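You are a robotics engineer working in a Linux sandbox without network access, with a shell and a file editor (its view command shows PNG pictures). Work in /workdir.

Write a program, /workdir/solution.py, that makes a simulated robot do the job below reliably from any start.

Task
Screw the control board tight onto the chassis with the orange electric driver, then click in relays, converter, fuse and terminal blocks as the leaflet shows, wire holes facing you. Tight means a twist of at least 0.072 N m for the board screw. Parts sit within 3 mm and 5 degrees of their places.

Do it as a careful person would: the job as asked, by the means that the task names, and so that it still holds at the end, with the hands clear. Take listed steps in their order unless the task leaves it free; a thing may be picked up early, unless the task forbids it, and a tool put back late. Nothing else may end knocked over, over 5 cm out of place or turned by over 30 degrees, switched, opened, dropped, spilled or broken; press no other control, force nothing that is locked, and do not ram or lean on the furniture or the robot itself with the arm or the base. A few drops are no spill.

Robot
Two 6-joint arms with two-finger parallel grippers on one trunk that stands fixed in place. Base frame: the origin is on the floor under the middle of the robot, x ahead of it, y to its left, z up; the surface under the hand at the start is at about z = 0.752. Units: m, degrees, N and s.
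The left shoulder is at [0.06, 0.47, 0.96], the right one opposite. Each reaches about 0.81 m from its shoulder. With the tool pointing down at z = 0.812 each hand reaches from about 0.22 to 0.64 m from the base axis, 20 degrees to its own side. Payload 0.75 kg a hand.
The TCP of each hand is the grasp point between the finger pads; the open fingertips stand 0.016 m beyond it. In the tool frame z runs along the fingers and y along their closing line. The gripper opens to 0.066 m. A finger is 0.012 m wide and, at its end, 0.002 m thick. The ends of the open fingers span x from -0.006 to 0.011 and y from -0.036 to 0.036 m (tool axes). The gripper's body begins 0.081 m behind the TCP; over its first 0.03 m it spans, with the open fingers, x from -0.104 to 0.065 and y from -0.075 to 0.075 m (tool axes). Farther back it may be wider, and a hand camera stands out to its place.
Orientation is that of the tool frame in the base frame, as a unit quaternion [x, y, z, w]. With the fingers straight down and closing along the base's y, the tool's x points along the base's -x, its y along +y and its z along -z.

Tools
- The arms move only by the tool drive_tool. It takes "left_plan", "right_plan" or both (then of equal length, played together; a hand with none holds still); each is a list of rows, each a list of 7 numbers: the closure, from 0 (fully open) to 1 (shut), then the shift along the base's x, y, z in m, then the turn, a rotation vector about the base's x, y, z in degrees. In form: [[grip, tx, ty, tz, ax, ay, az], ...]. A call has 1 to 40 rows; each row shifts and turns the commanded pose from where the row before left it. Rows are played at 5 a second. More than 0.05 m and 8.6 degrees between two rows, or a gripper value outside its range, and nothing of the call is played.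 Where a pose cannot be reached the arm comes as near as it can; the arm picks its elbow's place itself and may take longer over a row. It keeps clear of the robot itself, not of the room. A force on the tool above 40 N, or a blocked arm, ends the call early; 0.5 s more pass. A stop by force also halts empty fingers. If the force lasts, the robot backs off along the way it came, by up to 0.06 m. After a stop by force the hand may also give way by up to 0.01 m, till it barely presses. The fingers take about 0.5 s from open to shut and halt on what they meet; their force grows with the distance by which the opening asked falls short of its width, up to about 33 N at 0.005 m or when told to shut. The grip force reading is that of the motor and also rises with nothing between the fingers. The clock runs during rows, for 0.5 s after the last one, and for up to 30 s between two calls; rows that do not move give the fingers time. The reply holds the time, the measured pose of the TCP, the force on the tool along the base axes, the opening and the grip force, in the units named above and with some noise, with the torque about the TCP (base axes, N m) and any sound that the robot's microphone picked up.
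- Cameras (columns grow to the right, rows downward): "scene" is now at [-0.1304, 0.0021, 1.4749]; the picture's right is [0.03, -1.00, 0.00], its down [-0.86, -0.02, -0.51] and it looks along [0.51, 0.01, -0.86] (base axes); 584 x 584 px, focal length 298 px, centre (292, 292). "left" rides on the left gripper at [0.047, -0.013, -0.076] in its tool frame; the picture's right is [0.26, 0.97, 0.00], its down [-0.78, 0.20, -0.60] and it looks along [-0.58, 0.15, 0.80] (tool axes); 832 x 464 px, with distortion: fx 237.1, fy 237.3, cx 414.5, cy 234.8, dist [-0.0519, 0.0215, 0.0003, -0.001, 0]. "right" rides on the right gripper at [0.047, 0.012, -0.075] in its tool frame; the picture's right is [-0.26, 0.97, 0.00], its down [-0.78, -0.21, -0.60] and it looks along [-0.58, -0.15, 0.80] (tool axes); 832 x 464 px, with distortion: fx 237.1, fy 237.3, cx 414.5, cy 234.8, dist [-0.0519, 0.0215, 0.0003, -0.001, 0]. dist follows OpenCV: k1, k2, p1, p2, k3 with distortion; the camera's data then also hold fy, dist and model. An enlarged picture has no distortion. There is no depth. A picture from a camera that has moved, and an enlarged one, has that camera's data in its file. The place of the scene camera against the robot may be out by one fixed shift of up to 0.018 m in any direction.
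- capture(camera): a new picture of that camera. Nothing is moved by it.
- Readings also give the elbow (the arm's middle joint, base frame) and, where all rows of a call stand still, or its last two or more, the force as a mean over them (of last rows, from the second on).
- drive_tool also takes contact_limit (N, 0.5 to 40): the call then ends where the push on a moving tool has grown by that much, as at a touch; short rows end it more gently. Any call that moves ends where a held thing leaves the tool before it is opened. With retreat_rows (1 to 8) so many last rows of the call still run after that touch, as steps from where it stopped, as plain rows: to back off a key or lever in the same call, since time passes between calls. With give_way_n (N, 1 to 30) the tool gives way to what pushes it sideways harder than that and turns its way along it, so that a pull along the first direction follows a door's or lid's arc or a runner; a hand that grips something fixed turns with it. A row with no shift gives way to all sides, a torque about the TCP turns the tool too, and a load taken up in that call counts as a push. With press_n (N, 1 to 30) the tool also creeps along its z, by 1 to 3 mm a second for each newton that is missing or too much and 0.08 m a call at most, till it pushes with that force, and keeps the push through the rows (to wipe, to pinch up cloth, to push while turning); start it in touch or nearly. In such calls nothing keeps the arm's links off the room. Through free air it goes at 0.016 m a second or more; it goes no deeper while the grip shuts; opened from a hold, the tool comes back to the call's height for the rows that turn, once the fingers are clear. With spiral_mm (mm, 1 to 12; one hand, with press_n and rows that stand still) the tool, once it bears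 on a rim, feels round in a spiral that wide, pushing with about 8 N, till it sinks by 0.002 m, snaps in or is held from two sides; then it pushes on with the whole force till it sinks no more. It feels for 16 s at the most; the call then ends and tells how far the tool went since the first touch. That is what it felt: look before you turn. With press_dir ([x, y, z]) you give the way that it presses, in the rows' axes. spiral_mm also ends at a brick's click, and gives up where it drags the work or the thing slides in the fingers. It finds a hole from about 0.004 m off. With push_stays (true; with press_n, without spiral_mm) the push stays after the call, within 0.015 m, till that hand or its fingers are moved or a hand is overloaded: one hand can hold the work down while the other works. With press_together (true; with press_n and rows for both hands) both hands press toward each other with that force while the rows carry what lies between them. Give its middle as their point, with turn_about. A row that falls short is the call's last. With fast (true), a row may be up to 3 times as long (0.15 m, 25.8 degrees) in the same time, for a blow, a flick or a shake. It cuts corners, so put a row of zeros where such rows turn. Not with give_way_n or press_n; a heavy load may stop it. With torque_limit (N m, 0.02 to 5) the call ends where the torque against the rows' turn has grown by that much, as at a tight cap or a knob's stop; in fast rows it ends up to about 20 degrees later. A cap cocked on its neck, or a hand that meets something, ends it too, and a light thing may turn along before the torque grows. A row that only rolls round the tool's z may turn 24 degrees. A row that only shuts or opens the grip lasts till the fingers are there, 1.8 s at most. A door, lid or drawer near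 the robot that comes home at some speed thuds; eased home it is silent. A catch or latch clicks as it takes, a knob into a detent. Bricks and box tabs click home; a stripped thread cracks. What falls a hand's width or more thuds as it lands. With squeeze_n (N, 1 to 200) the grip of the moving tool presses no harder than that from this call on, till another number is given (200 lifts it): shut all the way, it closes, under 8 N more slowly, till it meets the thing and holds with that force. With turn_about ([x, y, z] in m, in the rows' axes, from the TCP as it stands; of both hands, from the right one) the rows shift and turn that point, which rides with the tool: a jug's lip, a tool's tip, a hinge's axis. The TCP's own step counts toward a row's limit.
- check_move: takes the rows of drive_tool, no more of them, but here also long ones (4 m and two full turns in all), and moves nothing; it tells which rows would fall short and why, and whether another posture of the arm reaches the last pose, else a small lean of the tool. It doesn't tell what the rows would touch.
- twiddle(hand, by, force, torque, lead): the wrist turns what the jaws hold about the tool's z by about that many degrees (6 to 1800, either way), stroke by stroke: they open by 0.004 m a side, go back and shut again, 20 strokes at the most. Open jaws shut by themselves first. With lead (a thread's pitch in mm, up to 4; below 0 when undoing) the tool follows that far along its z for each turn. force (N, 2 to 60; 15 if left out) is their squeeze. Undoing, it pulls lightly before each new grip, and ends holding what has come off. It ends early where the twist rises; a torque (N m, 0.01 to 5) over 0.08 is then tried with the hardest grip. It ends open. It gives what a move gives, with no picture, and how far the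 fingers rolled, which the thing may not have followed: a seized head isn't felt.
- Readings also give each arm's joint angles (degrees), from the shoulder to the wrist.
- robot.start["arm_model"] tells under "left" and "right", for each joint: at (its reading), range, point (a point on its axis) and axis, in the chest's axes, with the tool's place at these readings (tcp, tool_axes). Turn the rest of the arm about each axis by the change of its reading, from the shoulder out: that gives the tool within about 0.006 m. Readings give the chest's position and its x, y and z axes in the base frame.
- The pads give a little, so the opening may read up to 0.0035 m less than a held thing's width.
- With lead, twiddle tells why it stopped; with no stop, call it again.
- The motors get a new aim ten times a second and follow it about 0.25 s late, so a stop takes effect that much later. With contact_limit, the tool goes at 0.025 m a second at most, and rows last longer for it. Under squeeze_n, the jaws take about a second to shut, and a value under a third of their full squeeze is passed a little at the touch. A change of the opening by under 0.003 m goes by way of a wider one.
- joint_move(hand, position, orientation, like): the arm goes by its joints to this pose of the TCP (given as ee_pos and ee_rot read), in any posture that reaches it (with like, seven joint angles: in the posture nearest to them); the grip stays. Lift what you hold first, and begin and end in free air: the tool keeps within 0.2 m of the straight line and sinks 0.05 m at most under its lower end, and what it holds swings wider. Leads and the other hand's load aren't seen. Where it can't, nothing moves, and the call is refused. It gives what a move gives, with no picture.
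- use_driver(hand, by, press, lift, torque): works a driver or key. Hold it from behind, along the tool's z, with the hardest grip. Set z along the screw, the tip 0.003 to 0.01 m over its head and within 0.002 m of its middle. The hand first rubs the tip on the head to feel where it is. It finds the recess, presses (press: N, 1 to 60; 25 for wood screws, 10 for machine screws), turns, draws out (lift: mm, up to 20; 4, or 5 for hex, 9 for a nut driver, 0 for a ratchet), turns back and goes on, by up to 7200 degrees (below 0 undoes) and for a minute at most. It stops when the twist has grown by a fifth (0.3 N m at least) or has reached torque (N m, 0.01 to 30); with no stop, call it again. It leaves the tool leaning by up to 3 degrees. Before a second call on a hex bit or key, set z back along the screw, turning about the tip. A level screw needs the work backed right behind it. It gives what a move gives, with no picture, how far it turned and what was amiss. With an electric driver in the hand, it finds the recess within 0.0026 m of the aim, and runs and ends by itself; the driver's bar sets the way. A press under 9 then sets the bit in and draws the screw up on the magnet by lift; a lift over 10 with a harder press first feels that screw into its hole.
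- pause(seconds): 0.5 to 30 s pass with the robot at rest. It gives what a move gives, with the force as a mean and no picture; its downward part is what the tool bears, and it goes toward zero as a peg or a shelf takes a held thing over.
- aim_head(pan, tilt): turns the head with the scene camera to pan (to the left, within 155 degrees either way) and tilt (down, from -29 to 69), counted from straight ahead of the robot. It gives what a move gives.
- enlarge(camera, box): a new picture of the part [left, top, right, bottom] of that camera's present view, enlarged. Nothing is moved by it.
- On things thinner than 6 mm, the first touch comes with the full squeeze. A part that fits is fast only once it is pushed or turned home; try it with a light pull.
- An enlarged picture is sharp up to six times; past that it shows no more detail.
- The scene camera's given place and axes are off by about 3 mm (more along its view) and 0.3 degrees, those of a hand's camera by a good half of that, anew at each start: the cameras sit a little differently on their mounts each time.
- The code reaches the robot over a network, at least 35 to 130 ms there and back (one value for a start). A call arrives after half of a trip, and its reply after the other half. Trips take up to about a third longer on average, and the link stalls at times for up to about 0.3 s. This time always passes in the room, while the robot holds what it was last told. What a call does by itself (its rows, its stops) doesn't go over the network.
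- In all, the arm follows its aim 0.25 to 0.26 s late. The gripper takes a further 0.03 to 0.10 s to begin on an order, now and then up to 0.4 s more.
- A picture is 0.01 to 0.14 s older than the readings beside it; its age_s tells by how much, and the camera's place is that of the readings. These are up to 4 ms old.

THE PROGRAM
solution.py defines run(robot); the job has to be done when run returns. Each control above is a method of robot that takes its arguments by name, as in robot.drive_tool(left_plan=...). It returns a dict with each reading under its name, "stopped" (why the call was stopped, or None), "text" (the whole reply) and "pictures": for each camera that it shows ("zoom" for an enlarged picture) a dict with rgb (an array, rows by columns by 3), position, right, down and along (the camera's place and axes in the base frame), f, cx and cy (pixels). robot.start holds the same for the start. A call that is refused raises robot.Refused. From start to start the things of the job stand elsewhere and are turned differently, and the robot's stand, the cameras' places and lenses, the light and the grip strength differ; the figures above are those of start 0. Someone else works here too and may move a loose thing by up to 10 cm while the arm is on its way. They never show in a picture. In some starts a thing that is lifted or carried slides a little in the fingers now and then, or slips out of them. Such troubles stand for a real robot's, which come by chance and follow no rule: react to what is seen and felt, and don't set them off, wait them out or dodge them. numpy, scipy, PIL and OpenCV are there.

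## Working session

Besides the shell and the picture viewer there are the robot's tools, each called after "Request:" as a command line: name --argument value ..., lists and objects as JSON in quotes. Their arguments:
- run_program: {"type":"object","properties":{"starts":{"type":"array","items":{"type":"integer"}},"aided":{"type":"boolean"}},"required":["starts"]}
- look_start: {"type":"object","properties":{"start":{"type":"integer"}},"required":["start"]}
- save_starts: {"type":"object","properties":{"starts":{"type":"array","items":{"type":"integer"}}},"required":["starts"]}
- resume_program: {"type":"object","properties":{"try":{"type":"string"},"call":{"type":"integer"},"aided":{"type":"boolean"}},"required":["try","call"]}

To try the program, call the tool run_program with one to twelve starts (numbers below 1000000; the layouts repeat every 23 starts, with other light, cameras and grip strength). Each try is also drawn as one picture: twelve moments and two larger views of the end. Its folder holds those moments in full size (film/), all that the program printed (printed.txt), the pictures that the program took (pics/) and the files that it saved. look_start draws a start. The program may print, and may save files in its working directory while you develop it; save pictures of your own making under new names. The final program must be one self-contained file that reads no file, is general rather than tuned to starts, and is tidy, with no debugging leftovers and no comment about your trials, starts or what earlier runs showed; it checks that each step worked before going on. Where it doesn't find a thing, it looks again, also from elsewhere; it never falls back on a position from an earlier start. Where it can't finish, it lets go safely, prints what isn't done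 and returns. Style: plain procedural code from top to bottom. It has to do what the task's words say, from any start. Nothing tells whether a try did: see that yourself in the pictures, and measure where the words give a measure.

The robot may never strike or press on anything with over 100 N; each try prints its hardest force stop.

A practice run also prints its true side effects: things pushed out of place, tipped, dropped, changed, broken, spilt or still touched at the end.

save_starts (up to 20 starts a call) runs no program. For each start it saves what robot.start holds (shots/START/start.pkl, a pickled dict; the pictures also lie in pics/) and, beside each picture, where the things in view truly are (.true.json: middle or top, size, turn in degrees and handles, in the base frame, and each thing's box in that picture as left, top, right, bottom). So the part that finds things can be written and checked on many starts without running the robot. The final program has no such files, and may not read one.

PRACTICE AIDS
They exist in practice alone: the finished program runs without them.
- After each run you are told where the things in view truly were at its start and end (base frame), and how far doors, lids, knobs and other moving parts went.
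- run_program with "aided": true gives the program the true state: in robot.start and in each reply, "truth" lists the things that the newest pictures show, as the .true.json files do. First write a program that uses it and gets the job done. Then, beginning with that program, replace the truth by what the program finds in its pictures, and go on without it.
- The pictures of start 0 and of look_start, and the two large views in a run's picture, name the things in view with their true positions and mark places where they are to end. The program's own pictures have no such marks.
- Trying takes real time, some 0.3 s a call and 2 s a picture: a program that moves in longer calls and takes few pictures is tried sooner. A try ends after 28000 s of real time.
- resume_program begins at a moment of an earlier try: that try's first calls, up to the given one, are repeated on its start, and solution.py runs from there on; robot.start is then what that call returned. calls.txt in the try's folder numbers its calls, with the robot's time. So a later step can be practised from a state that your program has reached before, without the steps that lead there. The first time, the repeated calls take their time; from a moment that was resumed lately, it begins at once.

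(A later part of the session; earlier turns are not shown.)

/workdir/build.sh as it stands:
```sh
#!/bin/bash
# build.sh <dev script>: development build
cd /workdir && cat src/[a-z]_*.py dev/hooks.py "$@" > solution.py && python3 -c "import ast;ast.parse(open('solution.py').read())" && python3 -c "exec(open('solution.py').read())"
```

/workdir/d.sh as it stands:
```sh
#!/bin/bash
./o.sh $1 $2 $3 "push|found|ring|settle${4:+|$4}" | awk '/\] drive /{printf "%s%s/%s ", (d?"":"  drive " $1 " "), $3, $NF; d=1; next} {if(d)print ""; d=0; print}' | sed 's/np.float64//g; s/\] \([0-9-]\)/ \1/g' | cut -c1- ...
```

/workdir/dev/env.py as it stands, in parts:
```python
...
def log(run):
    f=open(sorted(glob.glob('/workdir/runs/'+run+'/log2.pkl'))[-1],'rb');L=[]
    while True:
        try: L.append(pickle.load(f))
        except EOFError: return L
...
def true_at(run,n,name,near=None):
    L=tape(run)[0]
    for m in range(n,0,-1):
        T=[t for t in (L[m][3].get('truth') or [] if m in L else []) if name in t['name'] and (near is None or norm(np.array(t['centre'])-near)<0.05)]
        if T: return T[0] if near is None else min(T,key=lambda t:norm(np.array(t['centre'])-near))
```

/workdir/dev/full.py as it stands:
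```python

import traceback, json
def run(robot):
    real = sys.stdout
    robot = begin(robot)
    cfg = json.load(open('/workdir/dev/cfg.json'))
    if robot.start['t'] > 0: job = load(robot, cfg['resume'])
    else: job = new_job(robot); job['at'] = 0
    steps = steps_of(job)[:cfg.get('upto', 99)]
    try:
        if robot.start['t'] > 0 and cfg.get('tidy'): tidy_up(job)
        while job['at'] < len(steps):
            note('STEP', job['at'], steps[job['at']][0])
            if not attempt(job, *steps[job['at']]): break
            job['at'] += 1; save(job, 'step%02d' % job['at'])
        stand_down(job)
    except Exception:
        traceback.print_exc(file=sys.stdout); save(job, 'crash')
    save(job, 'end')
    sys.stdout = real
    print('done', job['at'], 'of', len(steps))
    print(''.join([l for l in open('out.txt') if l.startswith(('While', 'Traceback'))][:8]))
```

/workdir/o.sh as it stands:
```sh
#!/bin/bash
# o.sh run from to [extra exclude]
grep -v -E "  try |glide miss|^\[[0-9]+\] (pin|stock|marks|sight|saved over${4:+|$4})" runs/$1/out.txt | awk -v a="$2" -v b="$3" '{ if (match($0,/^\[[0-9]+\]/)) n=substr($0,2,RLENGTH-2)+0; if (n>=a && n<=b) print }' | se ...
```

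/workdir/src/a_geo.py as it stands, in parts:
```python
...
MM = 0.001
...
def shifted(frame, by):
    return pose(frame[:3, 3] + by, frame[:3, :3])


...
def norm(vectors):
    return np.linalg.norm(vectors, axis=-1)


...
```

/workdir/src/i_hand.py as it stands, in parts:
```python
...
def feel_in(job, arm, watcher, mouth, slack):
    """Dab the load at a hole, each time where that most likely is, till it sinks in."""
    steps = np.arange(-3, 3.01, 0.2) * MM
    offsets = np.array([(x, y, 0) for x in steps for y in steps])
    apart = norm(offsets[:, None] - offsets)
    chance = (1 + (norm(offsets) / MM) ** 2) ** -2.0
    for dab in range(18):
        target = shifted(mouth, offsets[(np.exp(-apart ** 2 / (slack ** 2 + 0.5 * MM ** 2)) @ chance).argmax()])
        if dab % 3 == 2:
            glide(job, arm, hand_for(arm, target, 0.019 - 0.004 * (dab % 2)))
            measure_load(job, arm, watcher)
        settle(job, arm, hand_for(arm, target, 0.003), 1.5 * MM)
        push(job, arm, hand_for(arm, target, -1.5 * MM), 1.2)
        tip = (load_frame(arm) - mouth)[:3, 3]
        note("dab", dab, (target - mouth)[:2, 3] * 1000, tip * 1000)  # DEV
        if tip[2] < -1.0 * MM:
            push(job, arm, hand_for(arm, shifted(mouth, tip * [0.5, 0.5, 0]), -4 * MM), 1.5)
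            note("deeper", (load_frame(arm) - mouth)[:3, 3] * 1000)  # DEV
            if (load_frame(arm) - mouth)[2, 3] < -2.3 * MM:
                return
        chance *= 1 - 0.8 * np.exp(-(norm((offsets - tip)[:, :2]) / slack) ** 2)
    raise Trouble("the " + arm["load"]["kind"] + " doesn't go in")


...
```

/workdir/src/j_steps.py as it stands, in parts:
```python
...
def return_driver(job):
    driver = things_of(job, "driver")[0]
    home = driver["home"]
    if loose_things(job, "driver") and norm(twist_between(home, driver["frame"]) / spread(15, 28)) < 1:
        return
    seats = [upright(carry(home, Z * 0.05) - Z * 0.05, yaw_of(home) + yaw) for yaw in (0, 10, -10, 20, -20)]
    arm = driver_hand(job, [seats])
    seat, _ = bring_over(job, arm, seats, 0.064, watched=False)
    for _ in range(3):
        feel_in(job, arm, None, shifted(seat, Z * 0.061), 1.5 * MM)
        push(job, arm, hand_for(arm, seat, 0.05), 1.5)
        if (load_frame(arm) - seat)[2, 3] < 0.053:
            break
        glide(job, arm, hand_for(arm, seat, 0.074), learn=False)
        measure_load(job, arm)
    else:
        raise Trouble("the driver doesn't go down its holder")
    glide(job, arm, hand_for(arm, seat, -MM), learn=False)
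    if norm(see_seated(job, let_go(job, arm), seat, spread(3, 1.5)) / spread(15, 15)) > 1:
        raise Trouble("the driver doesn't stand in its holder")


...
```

Request:
run_program --starts '[73,75,77,80,81,84,85,87]' --aided true

```text
start 73: the program ran to its end; ended at 951 s after 745 calls; force stops 0; side effects: none; picture: runs/030_start73/film.png
truly, at the start (base frame, m): control board middle [0.348, 0.289, 0.775], turned -86.0 degrees; board screw middle [0.575, -0.228, 0.75], turned -52.0 degrees; board screw middle [0.418, -0.474, 0.754], turned 157.0 degrees; board screw middle [0.369, -0.25, 0.75], turned 88.0 degrees; board screw middle [0.565, -0.146, 0.75], turned -111.0 degrees; blue relay middle [0.633, -0.008, 0.757], turned -93.0 degrees; yellow relay middle [0.278, 0.001, 0.757], turned 96.0 degrees; yellow relay middle [0.563, 0.228, 0.761], turned 74.0 degrees; blue relay middle [0.287, 0.124, 0.757], turned -35.0 degrees; white converter middle [0.646, 0.23, 0.749], turned -21.0 degrees; red fuse carrier middle [0.514, 0.288, 0.757], turned 160.0 degrees; grey terminal block middle [0.389, -0.519, 0.751], turned -77.0 degrees; green terminal block middle [0.294, -0.188, 0.751], turned -7.0 degrees; orange terminal block middle [0.476, -0.52, 0.751], turned -64.0 degrees; control chassis middle [0.43, -0.05, 0.765], turned -90.0 degrees; electric cross screwdriver middle [0.574, -0.338, 0.899], turned -90.0 degrees
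truly, at the end (base frame, m): control board middle [0.43, -0.05, 0.785], turned -90.0 degrees; board screw middle [0.493, -0.15, 0.766], turned 43.0 degrees; board screw middle [0.367, -0.15, 0.766], turned 83.0 degrees; blue relay middle [0.478, -0.106, 0.792], turned -90.0 degrees; yellow relay middle [0.478, -0.031, 0.792], turned 90.0 degrees; yellow relay middle [0.478, -0.069, 0.792], turned 90.0 degrees; blue relay middle [0.478, 0.006, 0.792], turned 90.0 degrees; white converter middle [0.428, 0.008, 0.784], turned -90.0 degrees; red fuse carrier middle [0.428, -0.105, 0.787], turned 90.0 degrees; grey terminal block middle [0.373, -0.056, 0.786], turned -90.0 degrees; green terminal block middle [0.373, -0.002, 0.786], turned -90.0 degrees; orange terminal block middle [0.373, -0.102, 0.786], turned -90.0 degrees; cross screwdriver middle [0.575, -0.424, 0.841], turned -90.0 degrees; terminal tray middle [0.415, -0.37, 0.744], turned -90.0 degrees; electric cross screwdriver middle [0.573, -0.336, 0.899], turned -109.0 degrees
truly, parts that move: way bar (green end pushed in: it drives in; red: o slides from -5 (shut) to 5 (open) mm: 5 at the start, 5 to 5 on the way, 5 at the end; electric cross screwdriver shaft turns from 0 (shut) to 360 (open) degrees: -0 at the start, -18293 to -0 on the way, -18293 at the end
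done 23 of 23

start 75: the program ran to its end; ended at 1019 s after 761 calls; force stops 0; side effects: none; picture: runs/030_start75/film.png
truly, at the start (base frame, m): control board middle [0.465, 0.232, 0.775], turned -97.0 degrees; board screw middle [0.364, -0.508, 0.75], turned 18.0 degrees; board screw middle [0.405, -0.221, 0.75], turned 98.0 degrees; board screw middle [0.36, -0.195, 0.75], turned -163.0 degrees; board screw middle [0.394, -0.13, 0.75], turned 165.0 degrees; blue relay middle [0.658, 0.322, 0.761], turned -52.0 degrees; yellow relay middle [0.382, -0.035, 0.757], turned 12.0 degrees; yellow relay middle [0.653, 0.243, 0.761], turned -70.0 degrees; blue relay middle [0.609, 0.379, 0.761], turned 96.0 degrees; white converter middle [0.509, 0.414, 0.749], turned 179.0 degrees; red fuse carrier middle [0.673, 0.171, 0.757], turned -134.0 degrees; grey terminal block middle [0.546, -0.56, 0.751], turned 161.0 degrees; green terminal block middle [0.434, -0.425, 0.751], turned 116.0 degrees; orange terminal block middle [0.451, -0.245, 0.751], turned -78.0 degrees; control chassis middle [0.53, -0.05, 0.765], turned -90.0 degrees; electric cross screwdriver middle [0.674, -0.337, 0.899], turned -90.0 degrees
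truly, at the end (base frame, m): control board middle [0.53, -0.05, 0.785], turned -90.0 degrees; board screw middle [0.467, -0.15, 0.766], turned -84.0 degrees; board screw middle [0.467, 0.05, 0.766], turned 94.0 degrees; board screw middle [0.593, -0.15, 0.766], turned -29.0 degrees; board screw middle [0.593, 0.05, 0.766], turned 74.0 degrees; blue relay middle [0.578, -0.106, 0.792], turned -90.0 degrees; yellow relay middle [0.578, -0.031, 0.792], turned -91.0 degrees; yellow relay middle [0.578, -0.069, 0.792], turned 89.0 degrees; blue relay middle [0.578, 0.007, 0.792], turned 89.0 degrees; white converter middle [0.528, 0.008, 0.784], turned 90.0 degrees; red fuse carrier middle [0.528, -0.105, 0.787], turned 91.0 degrees; grey terminal block middle [0.473, -0.056, 0.786], turned -91.0 degrees; green terminal block middle [0.473, -0.002, 0.786], turned -89.0 degrees; orange terminal block middle [0.473, -0.102, 0.786], turned -90.0 degrees
truly, parts that move: way bar (green end pushed in: it drives in; red: o slides from -5 (shut) to 5 (open) mm: 5 at the start, 5 to 5 on the way, 5 at the end; electric cross screwdriver shaft turns from 0 (shut) to 360 (open) degrees: -0 at the start, -13655.1 to -0 on the way, -13655.1 at the end
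done 23 of 23

start 77: the program ran to its end; ended at 904 s after 668 calls; force stops 0; side effects: none; picture: runs/030_start77/film.png
truly, at the start (base frame, m): control board middle [0.365, 0.26, 0.775], turned -90.0 degrees; board screw middle [0.352, 0.12, 0.75], turned 135.0 degrees; board screw middle [0.263, -0.061, 0.75], turned 75.0 degrees; board screw middle [0.272, -0.03, 0.75], turned -134.0 degrees; blue relay middle [0.565, -0.104, 0.757], turned -49.0 degrees; yellow relay middle [0.652, 0.225, 0.757], turned 92.0 degrees; yellow relay middle [0.563, 0.195, 0.761], turned 151.0 degrees; blue relay middle [0.587, -0.029, 0.757], turned 87.0 degrees; white converter middle [0.469, 0.432, 0.749], turned -18.0 degrees; red fuse carrier middle [0.42, 0.12, 0.753], turned 139.0 degrees; grey terminal block middle [0.507, -0.394, 0.751], turned -46.0 degrees; green terminal block middle [0.462, -0.318, 0.751], turned 179.0 degrees; orange terminal block middle [0.433, -0.56, 0.751], turned 27.0 degrees; relay tray middle [0.535, 0.27, 0.744], turned -90.0 degrees; control chassis middle [0.43, -0.05, 0.765], turned -90.0 degrees; electric cross screwdriver middle [0.574, -0.338, 0.899], turned -90.0 degrees
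truly, at the end (base frame, m): control board middle [0.429, -0.05, 0.785], turned -90.0 degrees; board screw middle [0.367, -0.15, 0.766], turned -31.0 degrees; board screw middle [0.367, 0.05, 0.766], turned 44.0 degrees; blue relay middle [0.477, 0.006, 0.792], turned -89.0 degrees; yellow relay middle [0.477, -0.069, 0.792], turned 90.0 degrees; yellow relay middle [0.477, -0.031, 0.792], turned 89.0 degrees; blue relay middle [0.477, -0.106, 0.792], turned 90.0 degrees; white converter middle [0.427, 0.008, 0.784], turned -90.0 degrees; red fuse carrier middle [0.428, -0.105, 0.787], turned 90.0 degrees; grey terminal block middle [0.372, -0.056, 0.786], turned -90.0 degrees; green terminal block middle [0.372, -0.002, 0.786], turned -90.0 degrees; orange terminal block middle [0.373, -0.102, 0.786], turned -90.0 degrees; cross screwdriver middle [0.575, -0.424, 0.841], turned -90.0 degrees; terminal tray middle [0.408, -0.382, 0.744], turned -83.0 degrees
truly, parts that move: way bar (green end pushed in: it drives in; red: o slides from -5 (shut) to 5 (open) mm: 5 at the start, 5 to 5 on the way, 5 at the end; electric cross screwdriver shaft turns from 0 (shut) to 360 (open) degrees: -0 at the start, -11857 to -0 on the way, -11857 at the end
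done 23 of 23

start 80: the program ran to its end; ended at 1120 s after 777 calls; force stops 0; side effects: none; picture: runs/030_start80/film.png
truly, at the start (base frame, m): control board middle [0.384, 0.392, 0.775], turned -93.0 degrees; board screw middle [0.43, -0.08, 0.75], turned 51.0 degrees; board screw middle [0.339, -0.335, 0.75], turned -23.0 degrees; blue relay middle [0.733, 0.499, 0.757], turned 124.0 degrees; yellow relay middle [0.565, 0.426, 0.761], turned 53.0 degrees; yellow relay middle [0.559, 0.509, 0.761], turned 5.0 degrees; blue relay middle [0.566, 0.56, 0.761], turned 159.0 degrees; white converter middle [0.632, 0.105, 0.749], turned -67.0 degrees; red fuse carrier middle [0.672, 0.436, 0.753], turned -132.0 degrees; grey terminal block middle [0.341, 0.027, 0.751], turned -31.0 degrees; green terminal block middle [0.542, -0.235, 0.751], turned -127.0 degrees; orange terminal block middle [0.615, -0.108, 0.751], turned -174.0 degrees; control chassis middle [0.48, 0.1, 0.765], turned -90.0 degrees; electric cross screwdriver middle [0.624, -0.188, 0.899], turned -90.0 degrees; terminal tray middle [0.465, -0.22, 0.744], turned -90.0 degrees; way bar (green end pushed in: it drives in; red: o middle [0.619, -0.188, 0.848], slid to 0.005 (shut -0.005, open 0.005)
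truly, at the end (base frame, m): control board middle [0.48, 0.101, 0.785], turned -90.0 degrees; board screw middle [0.417, 0.2, 0.766], turned -72.0 degrees; blue relay middle [0.528, 0.045, 0.792], turned 90.0 degrees; yellow relay middle [0.527, 0.082, 0.792], turned -90.0 degrees; yellow relay middle [0.528, 0.12, 0.792], turned -90.0 degrees; blue relay middle [0.528, 0.157, 0.792], turned 90.0 degrees; white converter middle [0.478, 0.159, 0.784], turned -90.0 degrees; red fuse carrier middle [0.478, 0.046, 0.787], turned -91.0 degrees; grey terminal block middle [0.423, 0.095, 0.786], turned -90.0 degrees; green terminal block middle [0.423, 0.149, 0.786], turned -90.0 degrees; orange terminal block middle [0.423, 0.049, 0.786], turned -91.0 degrees; board rest middle [0.384, 0.392, 0.75], turned -93.0 degrees
truly, parts that move: way bar (green end pushed in: it drives in; red: o slides from -5 (shut) to 5 (open) mm: 5 at the start, 5 to 5 on the way, 5 at the end; electric cross screwdriver shaft turns from 0 (shut) to 360 (open) degrees: -0 at the start, -13947.1 to -0 on the way, -13947.1 at the end
done 23 of 23
While trying to click in the yellow relay at (48.3, -19): the yellow relay isn't where it was seen

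start 81: the program ran to its end; ended at 984 s after 725 calls; force stops 0; side effects: none; picture: runs/030_start81/film.png
truly, at the start (base frame, m): control board middle [0.324, 0.156, 0.775], turned -90.0 degrees; board screw middle [0.449, -0.457, 0.754], turned -175.0 degrees; board screw middle [0.351, -0.407, 0.75], turned 173.0 degrees; blue relay middle [0.66, 0.176, 0.757], turned 56.0 degrees; yellow relay middle [0.592, -0.132, 0.757], turned -14.0 degrees; yellow relay middle [0.585, -0.017, 0.757], turned -170.0 degrees; blue relay middle [0.68, 0.254, 0.757], turned 161.0 degrees; white converter middle [0.388, 0.305, 0.749], turned 127.0 degrees; red fuse carrier middle [0.571, -0.087, 0.753], turned -159.0 degrees; grey terminal block middle [0.292, -0.547, 0.751], turned -149.0 degrees; green terminal block middle [0.563, -0.233, 0.751], turned 109.0 degrees; orange terminal block middle [0.38, -0.327, 0.751], turned 24.0 degrees; electric cross screwdriver middle [0.574, -0.438, 0.899], turned -90.0 degrees; way bar (green end pushed in: it drives in; red: o middle [0.569, -0.438, 0.848], slid to 0.005 (shut -0.005, open 0.005); electric cross screwdriver shaft middle [0.575, -0.438, 0.795], turned to -0.0 degrees (shut 0.0, open 360.0); cross screwdriver middle [0.575, -0.524, 0.841], turned -90.0 degrees
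truly, at the end (base frame, m): control board middle [0.43, -0.15, 0.785], turned -90.0 degrees; board screw middle [0.493, -0.05, 0.766], turned 57.0 degrees; board screw middle [0.367, -0.25, 0.766], turned -47.0 degrees; blue relay middle [0.478, -0.094, 0.792], turned -89.0 degrees; yellow relay middle [0.478, -0.131, 0.792], turned 90.0 degrees; yellow relay middle [0.477, -0.169, 0.792], turned -90.0 degrees; blue relay middle [0.478, -0.206, 0.792], turned 90.0 degrees; white converter middle [0.428, -0.092, 0.784], turned 90.0 degrees; red fuse carrier middle [0.428, -0.205, 0.787], turned -90.0 degrees; grey terminal block middle [0.373, -0.156, 0.786], turned -90.0 degrees; green terminal block middle [0.373, -0.102, 0.786], turned -90.0 degrees; orange terminal block middle [0.373, -0.202, 0.786], turned -89.0 degrees; cross screwdriver middle [0.575, -0.524, 0.841], turned -90.0 degrees; electric cross screwdriver middle [0.575, -0.44, 0.899], turned -72.0 degrees; terminal tray middle [0.446, -0.44, 0.744], turned -78.0 degrees; way bar (green end pushed in: it drives in; red: o middle [0.57, -0.441, 0.848], slid to 0.005 (shut -0.005, open 0.005)
truly, parts that move: way bar (green end pushed in: it drives in; red: o slides from -5 (shut) to 5 (open) mm: 5 at the start, 5 to 5 on the way, 5 at the end; electric cross screwdriver shaft turns from 0 (shut) to 360 (open) degrees: -0 at the start, -10803.6 to -0 on the way, -10803.6 at the end
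done 23 of 23
While trying to click in the yellow relay at (48.3, 19): the yellow relay doesn't sit home

start 84: the program ran to its end; ended at 1028 s after 758 calls; force stops 0; side effects: none; picture: runs/030_start84/film.png
truly, at the start (base frame, m): control board middle [0.389, 0.331, 0.775], turned -100.0 degrees; board screw middle [0.359, -0.476, 0.75], turned -147.0 degrees; board screw middle [0.447, -0.268, 0.754], turned 106.0 degrees; board screw middle [0.397, -0.291, 0.75], turned -26.0 degrees; board screw middle [0.543, -0.387, 0.75], turned 71.0 degrees; blue relay middle [0.504, 0.502, 0.757], turned -56.0 degrees; yellow relay middle [0.552, 0.23, 0.761], turned -90.0 degrees; yellow relay middle [0.684, 0.338, 0.757], turned -33.0 degrees; blue relay middle [0.605, 0.385, 0.761], turned -167.0 degrees; white converter middle [0.739, 0.386, 0.749], turned 175.0 degrees; red fuse carrier middle [0.619, 0.008, 0.753], turned -127.0 degrees; grey terminal block middle [0.34, -0.135, 0.751], turned 154.0 degrees; green terminal block middle [0.337, -0.381, 0.751], turned -48.0 degrees; orange terminal block middle [0.401, -0.222, 0.751], turned -94.0 degrees; control chassis middle [0.48, 0.0, 0.765], turned -90.0 degrees; terminal tray middle [0.465, -0.32, 0.744], turned -90.0 degrees
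truly, at the end (base frame, m): control board middle [0.48, 0.0, 0.785], turned -90.0 degrees; board screw middle [0.417, -0.1, 0.766], turned -6.0 degrees; board screw middle [0.417, 0.1, 0.766], turned -133.0 degrees; board screw middle [0.543, -0.1, 0.766], turned -78.0 degrees; blue relay middle [0.527, -0.056, 0.792], turned -89.0 degrees; yellow relay middle [0.528, 0.019, 0.792], turned -90.0 degrees; yellow relay middle [0.527, -0.019, 0.792], turned -90.0 degrees; blue relay middle [0.528, 0.056, 0.792], turned -91.0 degrees; white converter middle [0.478, 0.058, 0.784], turned 90.0 degrees; red fuse carrier middle [0.477, -0.055, 0.787], turned 90.0 degrees; grey terminal block middle [0.422, -0.006, 0.786], turned -90.0 degrees; green terminal block middle [0.423, 0.048, 0.786], turned -90.0 degrees; orange terminal block middle [0.422, -0.052, 0.786], turned -90.0 degrees
truly, parts that move: way bar (green end pushed in: it drives in; red: o slides from -5 (shut) to 5 (open) mm: 5 at the start, 5 to 5 on the way, 5 at the end; electric cross screwdriver shaft turns from 0 (shut) to 360 (open) degrees: -0 at the start, -12930.2 to -0 on the way, -12930.2 at the end
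done 23 of 23

start 85: the program ran to its end; ended at 987 s after 746 calls; force stops 0; side effects: none; picture: runs/030_start85/film.png
truly, at the start (base frame, m): control board middle [0.389, 0.288, 0.775], turned -81.0 degrees; board screw middle [0.318, -0.195, 0.75], turned -44.0 degrees; board screw middle [0.304, -0.084, 0.75], turned -172.0 degrees; blue relay middle [0.424, 0.461, 0.757], turned 113.0 degrees; yellow relay middle [0.612, 0.125, 0.757], turned -172.0 degrees; yellow relay middle [0.708, 0.395, 0.757], turned 157.0 degrees; blue relay middle [0.708, 0.255, 0.757], turned 122.0 degrees; white converter middle [0.568, 0.354, 0.753], turned 142.0 degrees; red fuse carrier middle [0.612, -0.037, 0.753], turned 91.0 degrees; grey terminal block middle [0.42, -0.171, 0.751], turned 32.0 degrees; green terminal block middle [0.543, -0.311, 0.751], turned 169.0 degrees; orange terminal block middle [0.317, -0.369, 0.751], turned -138.0 degrees; relay tray middle [0.577, 0.31, 0.744], turned -89.0 degrees; control chassis middle [0.48, 0.0, 0.765], turned -90.0 degrees; electric cross screwdriver middle [0.624, -0.288, 0.899], turned -90.0 degrees
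truly, at the end (base frame, m): control board middle [0.48, 0.0, 0.785], turned -90.0 degrees; blue relay middle [0.528, 0.056, 0.792], turned -90.0 degrees; yellow relay middle [0.528, -0.019, 0.792], turned -90.0 degrees; yellow relay middle [0.528, 0.019, 0.792], turned 91.0 degrees; blue relay middle [0.528, -0.056, 0.792], turned 90.0 degrees; white converter middle [0.478, 0.058, 0.784], turned 90.0 degrees; red fuse carrier middle [0.478, -0.055, 0.787], turned 91.0 degrees; grey terminal block middle [0.423, -0.006, 0.786], turned -90.0 degrees; green terminal block middle [0.423, 0.048, 0.786], turned -91.0 degrees; orange terminal block middle [0.423, -0.052, 0.786], turned -91.0 degrees
truly, parts that move: way bar (green end pushed in: it drives in; red: o slides from -5 (shut) to 5 (open) mm: 5 at the start, 5 to 5 on the way, 5 at the end; electric cross screwdriver shaft turns from 0 (shut) to 360 (open) degrees: -0 at the start, -12246.4 to -0 on the way, -12246.3 at the end
done 23 of 23
While trying to click in the blue relay at (48.3, 56.3): the blue relay isn't where it was seen

start 87: the program ran to its end; ended at 956 s after 716 calls; force stops 0; side effects: none; picture: runs/030_start87/film.png
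truly, at the start (base frame, m): control board middle [0.357, 0.31, 0.775], turned -78.0 degrees; board screw middle [0.539, -0.178, 0.75], turned 35.0 degrees; board screw middle [0.48, -0.265, 0.75], turned 180.0 degrees; board screw middle [0.299, -0.399, 0.75], turned -24.0 degrees; blue relay middle [0.273, 0.139, 0.757], turned 0.0 degrees; yellow relay middle [0.566, 0.247, 0.761], turned 24.0 degrees; yellow relay middle [0.594, 0.503, 0.757], turned 14.0 degrees; blue relay middle [0.707, 0.292, 0.757], turned -68.0 degrees; white converter middle [0.582, 0.092, 0.749], turned -163.0 degrees; red fuse carrier middle [0.609, -0.008, 0.753], turned -74.0 degrees; grey terminal block middle [0.498, -0.33, 0.751], turned -60.0 degrees; green terminal block middle [0.573, -0.104, 0.751], turned 68.0 degrees; orange terminal block middle [0.503, -0.409, 0.751], turned 66.0 degrees; control chassis middle [0.43, 0.0, 0.765], turned -90.0 degrees; electric cross screwdriver middle [0.574, -0.288, 0.899], turned -90.0 degrees; relay tray middle [0.542, 0.306, 0.744], turned -94.0 degrees
truly, at the end (base frame, m): control board middle [0.43, 0.001, 0.785], turned -90.0 degrees; board screw middle [0.493, -0.1, 0.766], turned -148.0 degrees; board screw middle [0.367, -0.1, 0.766], turned -111.0 degrees; blue relay middle [0.478, 0.057, 0.792], turned 90.0 degrees; yellow relay middle [0.478, -0.018, 0.792], turned -91.0 degrees; yellow relay middle [0.478, 0.019, 0.792], turned -90.0 degrees; blue relay middle [0.477, -0.055, 0.792], turned -91.0 degrees; white converter middle [0.428, 0.059, 0.784], turned -90.0 degrees; red fuse carrier middle [0.428, -0.054, 0.787], turned -90.0 degrees; grey terminal block middle [0.373, -0.005, 0.786], turned -89.0 degrees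; green terminal block middle [0.373, 0.049, 0.786], turned -90.0 degrees; orange terminal block middle [0.373, -0.051, 0.786], turned -90.0 degrees
truly, parts that move: way bar (green end pushed in: it drives in; red: o slides from -5 (shut) to 5 (open) mm: 5 at the start, 5 to 5 on the way, 5 at the end; electric cross screwdriver shaft turns from 0 (shut) to 360 (open) degrees: -0 at the start, -14739.8 to -0 on the way, -14739.7 at the end
done 23 of 23
```

```bash
cd /workdir; n=$(grep -B1 "sit home" runs/030_start81/out.txt | head -1 | sed 's/^\[\([0-9]*\)\].*/\1/'); ./o.sh 030_start81 $((n-16)) $((n+50)) "pin|sight|stock|try|marks|glide|settle|found" | cut -c1-170; cat > dev/chk.py <<'E'
"""per run: last truth of screws, drive twists, troubles"""
exec(open('/workdir/dev/env.py').read())
for pat in sys.argv[1:]:
  for run in sorted(os.path.basename(r) for r in glob.glob('/workdir/runs/'+pat)):
    L=log(run);S={};T=open('/workdir/runs/%s/out.txt'%run).read().split('\n');d=None
    for l in L:
        for t in l[3].get('truth') or []:
            if t['name']=='board screw' and .76<t['centre'][2]<.775: S[tuple(np.round(np.array(t['centre'][:2])/.05+.05))]=t['centre'][2]
            if t['name']=='electric cross screwdriver': d=t
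    H=[l[3]['heard'] for l in L if l[3].get('heard')]
    print(run,'t',[l[3]['t'] for l in L if 't' in l[3]][-1],list(S.values()),[l.split()[-3] for l in T if 'is tight' in l],'drives',sum('] tip' in l for l in T),'dabs',sum('] dab' in l for l in T),'stirs',sum('] stir' in l for l in T),d and (d['yaw'],d['centre'][2]),{h:H.count(h) for h in H},flush=True)
E
python3 dev/chk.py '030*'
```

```text
[448] load 100 0.84 [-1.27 -0.39 -0.89 0.42 -0.18 0.03] tip [-1.34 -0.54 -0.84]
 # 452 drive_tool {'heard': 'snap'}
[452] push 6 [0.11 -0.6 -4.44 0.45 -0.3 -0.54] [4.1 4.2 4.2]
[452] stir 0 0 [0.22 -0.49 -6.9 ]
[453] push 11 [0.31 -0.28 0. 0.24 0.3 -0.27] [-1.5 -2.5 15. ]
[454] push 2 [0.36 -0.33 0.06 0.35 0.04 -0.44] [-1.2 -1.9 12. ]
[459] seated yellow relay 131 0.829 [-0.93 -0.09 0.85 -0.5 -3.5 -0.59]
While trying to click in the yellow relay at (48.3, 19): the yellow relay doesn't sit home
[459] saved trouble t=598 cpu=61
[472] plan yellow relay [0.48 -0.13 0.79] right cost 0.019 pitch 3.52 width 0.028 skew 0 stop None
[476] close yellow relay 51 52 1.77 [-0.17 -0.12 0.17 0.16 0.17 -0.06]
[478] near 102 0.895 0.965 [-0.02 -0.12 -0.42 -0.36 0.15 0.07]
[482] opening 26.8 28 [-0.81 0.04 0.37 0.15 -0.17 -0.02]
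 # 483 drive_tool {'heard': 'pop'}
[491] load 87 0.829 [0.05 -0.14 -0.52 0.19 -1.39 -0.07] tip [-0.51 -0.22 -0.55]
 # 496 drive_tool {'heard': 'snap'}
[496] push 6 [-0.38 -0.11 -4.03 -0.03 -0.14 -0.15] [1.4 2.5 2.6]
[496] stir 0 0 [-0.36 -0.13 -6.52]
[497] push 11 [-0.05 0.01 0.43 -0.23 0.16 -0.11] [-3.1 -2.6 12.7]
[498] push 2 [-0.13 -0.03 0.8 -0.08 0.13 -0.09] [-0.9 1.1 0.4]
[503] seated yellow relay 132 0.868 [-0.02 -0.01 0.06 -1.4 -0.18 -0.42]
[503] saved step16 t=649 cpu=64
[503] STEP 16 click in the yellow relay at (48.3, -19)
[503] plan yellow relay [0.59 -0.01 0.76] right cost 1.81 pitch 37.6 width 0.028 skew 0 stop None
[508] close yellow relay 70 70 1.71 [-0.65 0.26 -0. 0.21 -0.83 0.61]
030_start73 t 950.5 [0.766, 0.766, 0.766, 0.766] ['0.24', '0.24', '0.42', '0.25'] drives 42 dabs 8 stirs 9 (-109.0, 0.899) {'snap': 9}
030_start75 t 1018.5 [0.766, 0.766, 0.766, 0.766] ['0.31', '0.36', '0.22', '0.39'] drives 41 dabs 11 stirs 9 (-71.0, 0.899) {'snap': 9}
030_start77 t 903.7 [0.766, 0.766, 0.766, 0.766] ['1.18', '0.24', '0.24', '0.4'] drives 37 dabs 7 stirs 9 (-100.0, 0.899) {'snap': 9}
030_start80 t 1120.3 [0.769, 0.766, 0.766, 0.766, 0.766] ['0.42', '0.48', '0.24', '0.4'] drives 45 dabs 19 stirs 10 (-80.0, 0.899) {'snap': 9}
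030_start81 t 983.9 [0.766, 0.766, 0.766, 0.766] ['0.3', '0.3', '0.26', '0.4'] drives 36 dabs 7 stirs 10 (-72.0, 0.899) {'snap': 10, 'pop': 1}
030_start84 t 1027.8 [0.77, 0.766, 0.766, 0.766, 0.766] ['0.31', '0.42', '0.4', '0.4'] drives 42 dabs 18 stirs 9 (-92.0, 0.899) {'snap': 9}
030_start85 t 986.8 [0.766, 0.766, 0.766, 0.766] ['0.31', '0.24', '0.23', '0.18'] drives 40 dabs 12 stirs 9 (-69.0, 0.899) {'snap': 9}
030_start87 t 955.7 [0.766, 0.766, 0.766, 0.766] ['0.22', '0.24', '0.22', '0.3'] drives 39 dabs 7 stirs 9 (-68.0, 0.899) {'snap': 9}
```

```bash
cd /workdir && python3 - <<'E'
import sys; sys.path.insert(0,'/workdir/dev')
from env import *
print(true_at('030_start81',459,'yellow relay',np.array([.478,-.131,.79])))
E
./d.sh 030_start77 200 300 | grep drive | head -1; for r in 80 85; do n=$(grep -B1 "isn't where" runs/030_start$r/out.txt | head -1 | sed 's/^\[\([0-9]*\)\].*/\1/'); ./o.sh 030_start$r $((n-6)) $((n+20)) "pin|sight|stock|try|marks|glide|settle" | cut -c1-170; done; grep -h "\] dab" runs/030_start8[04]/out.txt | cut -c1-80 | head -40
```

```text
{'name': 'yellow relay', 'centre': [0.477, -0.132, 0.793], 'size': [0.021, 0.028, 0.035], 'yaw': 89.0, 'tilt': 3, 'foot_top_z': [0.774, 0.811]}
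[202] driver plan right 2.58 [0. 0. 0.17 45 [(0.4), (0.4), (0.3), (0.3)]
[544] seated yellow relay 140 0.886 [-0.01 -0.04 0.15 0.55 -0.19 0.09]
[544] saved step16 t=752 cpu=82
[544] STEP 16 click in the yellow relay at (48.3, -19)
[544] plan yellow relay [0.56 0.43 0.76] left cost 0.281 pitch 22.5 width 0.028 skew 0 stop None
[548] close yellow relay 0 70 0.12 [0. -0. -0. 0. 0. 0.]
[548] other 0 0
While trying to click in the yellow relay at (48.3, -19): the yellow relay isn't where it was seen
[548] saved trouble t=758 cpu=82
[561] found yellow relay [529.22 486.88 761.49] -26.3 0.109 77 0.939 1.9
[561] plan yellow relay [0.53 0.49 0.76] left cost 0.315 pitch 22.6 width 0.028 skew 0 stop None
[565] close yellow relay 50 60 1.69 [-1.44 1.26 -0.25 0.43 -0.38 0.22]
[567] near 97 0.693 0.833 [0.24 -0.1 0.27 0.17 0.19 0.27]
[449] seated driver 283 0.946 [0.04 1.68 -0.57 -0.16 0.17 0.51]
[449] saved step14 t=564 cpu=62
[449] STEP 14 click in the blue relay at (48.3, 56.3)
[449] plan blue relay [0.42 0.46 0.76] left cost 0.549 pitch 29.9 width 0.021 skew 0 stop None
[453] close blue relay 0 50 0.12 [-0. -0. 0. 0. 0. 0.]
[453] other 0.12 [-10.77 13.35 0. -0.07 0.05 105.04]
While trying to click in the blue relay at (48.3, 56.3): the blue relay isn't where it was seen
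[453] saved trouble t=568 cpu=63
[466] found blue relay [323.42 456.44 757.5 ] 23.1 0.0997 79 0.878 1.51
[466] plan blue relay [0.32 0.46 0.76] left cost 0.549 pitch 29.9 width 0.021 skew 0 stop None
[470] close blue relay 26 29 1.34 [-1.15 0.54 -0.94 0.19 0.17 -0.05]
[472] near 70 0.897 0.905 [-0.18 0.06 -0.36 -0.01 -0.02 -0.02]
[116] dab 0 [0. 0.] [ 0.06 -0.03 -1.8 ]
[120] dab 1 [0. 0.] [ 0.63 -0.7  -0.48]
[126] dab 2 [-0.2  0.2] [ 0.56 -0.41 -0.76]
[128] dab 3 [-0.4  0.2] [ 0.47 -0.64 -0.32]
[130] dab 4 [-0.4  0.2] [ 0.62 -0.85 -0.16]
[137] dab 5 [-0.4  0.2] [-0.13 -0.49 -1.55]
[141] dab 6 [-0.2  0.6] [ 0.33 -0.13 -1.68]
[172] dab 0 [0. 0.] [ 1.41 -0.11 -0.62]
[174] dab 1 [0. 0.] [ 1.9   0.5  -0.46]
[180] dab 2 [0. 0.] [ 0.09  0.33 -2.31]
[211] dab 0 [0. 0.] [0.54 1.76 0.62]
[214] dab 1 [0. 0.] [-0.15  0.43 -1.51]
[247] dab 0 [0. 0.] [0.87 1.13 1.  ]
[250] dab 1 [0. 0.] [-0.55  1.5   1.13]
[257] dab 2 [0. 0.] [-0.29  0.35 -0.79]
[259] dab 3 [ 0.2 -0.2] [2.23 0.64 0.95]
[262] dab 4 [ 0.2 -0.2] [ 0.02  0.58 -0.83]
[268] dab 5 [ 0.  -0.4] [-0.47 -1.15 -3.49]
[476] dab 0 [0. 0.] [ 0.34 -0.53 -1.82]
[128] dab 0 [0. 0.] [ 1.91 -0.29 -0.1 ]
[131] dab 1 [0. 0.] [ 1.4  -0.81 -0.07]
[137] dab 2 [0. 0.] [ 1.51 -1.03  0.4 ]
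[142] dab 3 [0. 0.] [ 1.6  -1.67  0.56]
[144] dab 4 [0. 0.] [ 1.12 -1.33  0.43]
[151] dab 5 [0. 0.] [ 1.87 -0.76  0.72]
[155] dab 6 [0. 0.] [ 0.63 -1.09  0.54]
[157] dab 7 [0. 0.] [ 1.26 -0.7   0.46]
[163] dab 8 [0. 0.] [-0.01  0.49 -2.71]
[194] dab 0 [0. 0.] [0.29 2.73 0.78]
[197] dab 1 [0. 0.] [-0.05  1.09 -1.17]
[226] dab 0 [0. 0.] [-0.18  0.66  0.25]
[228] dab 1 [ 0.  -0.2] [0.98 1.21 0.31]
[235] dab 2 [ 0.  -0.2] [ 0.16 -1.38 -4.29]
[269] dab 0 [0. 0.] [1.1  1.19 0.5 ]
[271] dab 1 [0. 0.] [ 0.13 -0.12 -1.22]
[280] dab 2 [-0.2  0. ] [-0.45 -0.96 -1.12]
[475] dab 0 [0. 0.] [-0.77  0.71 -4.62]
```

```bash
cd /workdir && cat > /tmp/e.py <<'E'
import sys; sys.path.insert(0,'dev'); from sub import *
sub('src/j_steps.py','(0, 10, -10, 20, -20)','(0, 7, -7, 14, -14)')
sub('src/i_hand.py','''    chance = (1 + (norm(offsets) / MM) ** 2) ** -2.0
''','''    chance, drift = (1 + (norm(offsets) / MM) ** 2) ** -2.0, np.zeros(3)
''','''        target = shifted(mouth, offsets[(np.exp(-apart ** 2 / (slack ** 2 + 0.5 * MM ** 2)) @ chance).argmax()])
''','''        offset = offsets[(np.exp(-apart ** 2 / (slack ** 2 + 0.5 * MM ** 2)) @ chance).argmax()]
        target = shifted(mouth, offset - drift)
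''','''        chance *= 1 - 0.8 * np.exp(-(norm((offsets - tip)[:, :2]) / slack) ** 2)
''','''        chance *= 1 - 0.8 * np.exp(-(norm((offsets - tip)[:, :2]) / slack) ** 2)
        drift = np.clip(drift + (tip - offset) * [0.45, 0.45, 0], -2 * MM, 2 * MM)
''')
sub('dev/chk.py',"sum('] tip' in l for l in T)","sum(l.split()[1:2]==['tip'] for l in T)")
E
python3 /tmp/e.py; ./build.sh dev/full.py;  ./d.sh 030_start77 200 300 | grep '  drive' | head -1
```

```text
  drive [226 5.3/0.05 4.85/0.06 4.18/0.04 3.84/0.04 3.33/0.02 2.9/-0.05 2.68/-0.03 2.25/0.05 1.86/0.06 1.32/0.08 0.84/0.09 1.61/-0.06 0.726/0.15 1.29/0.07 1.04/-0.04 1.06/0.05] 
```

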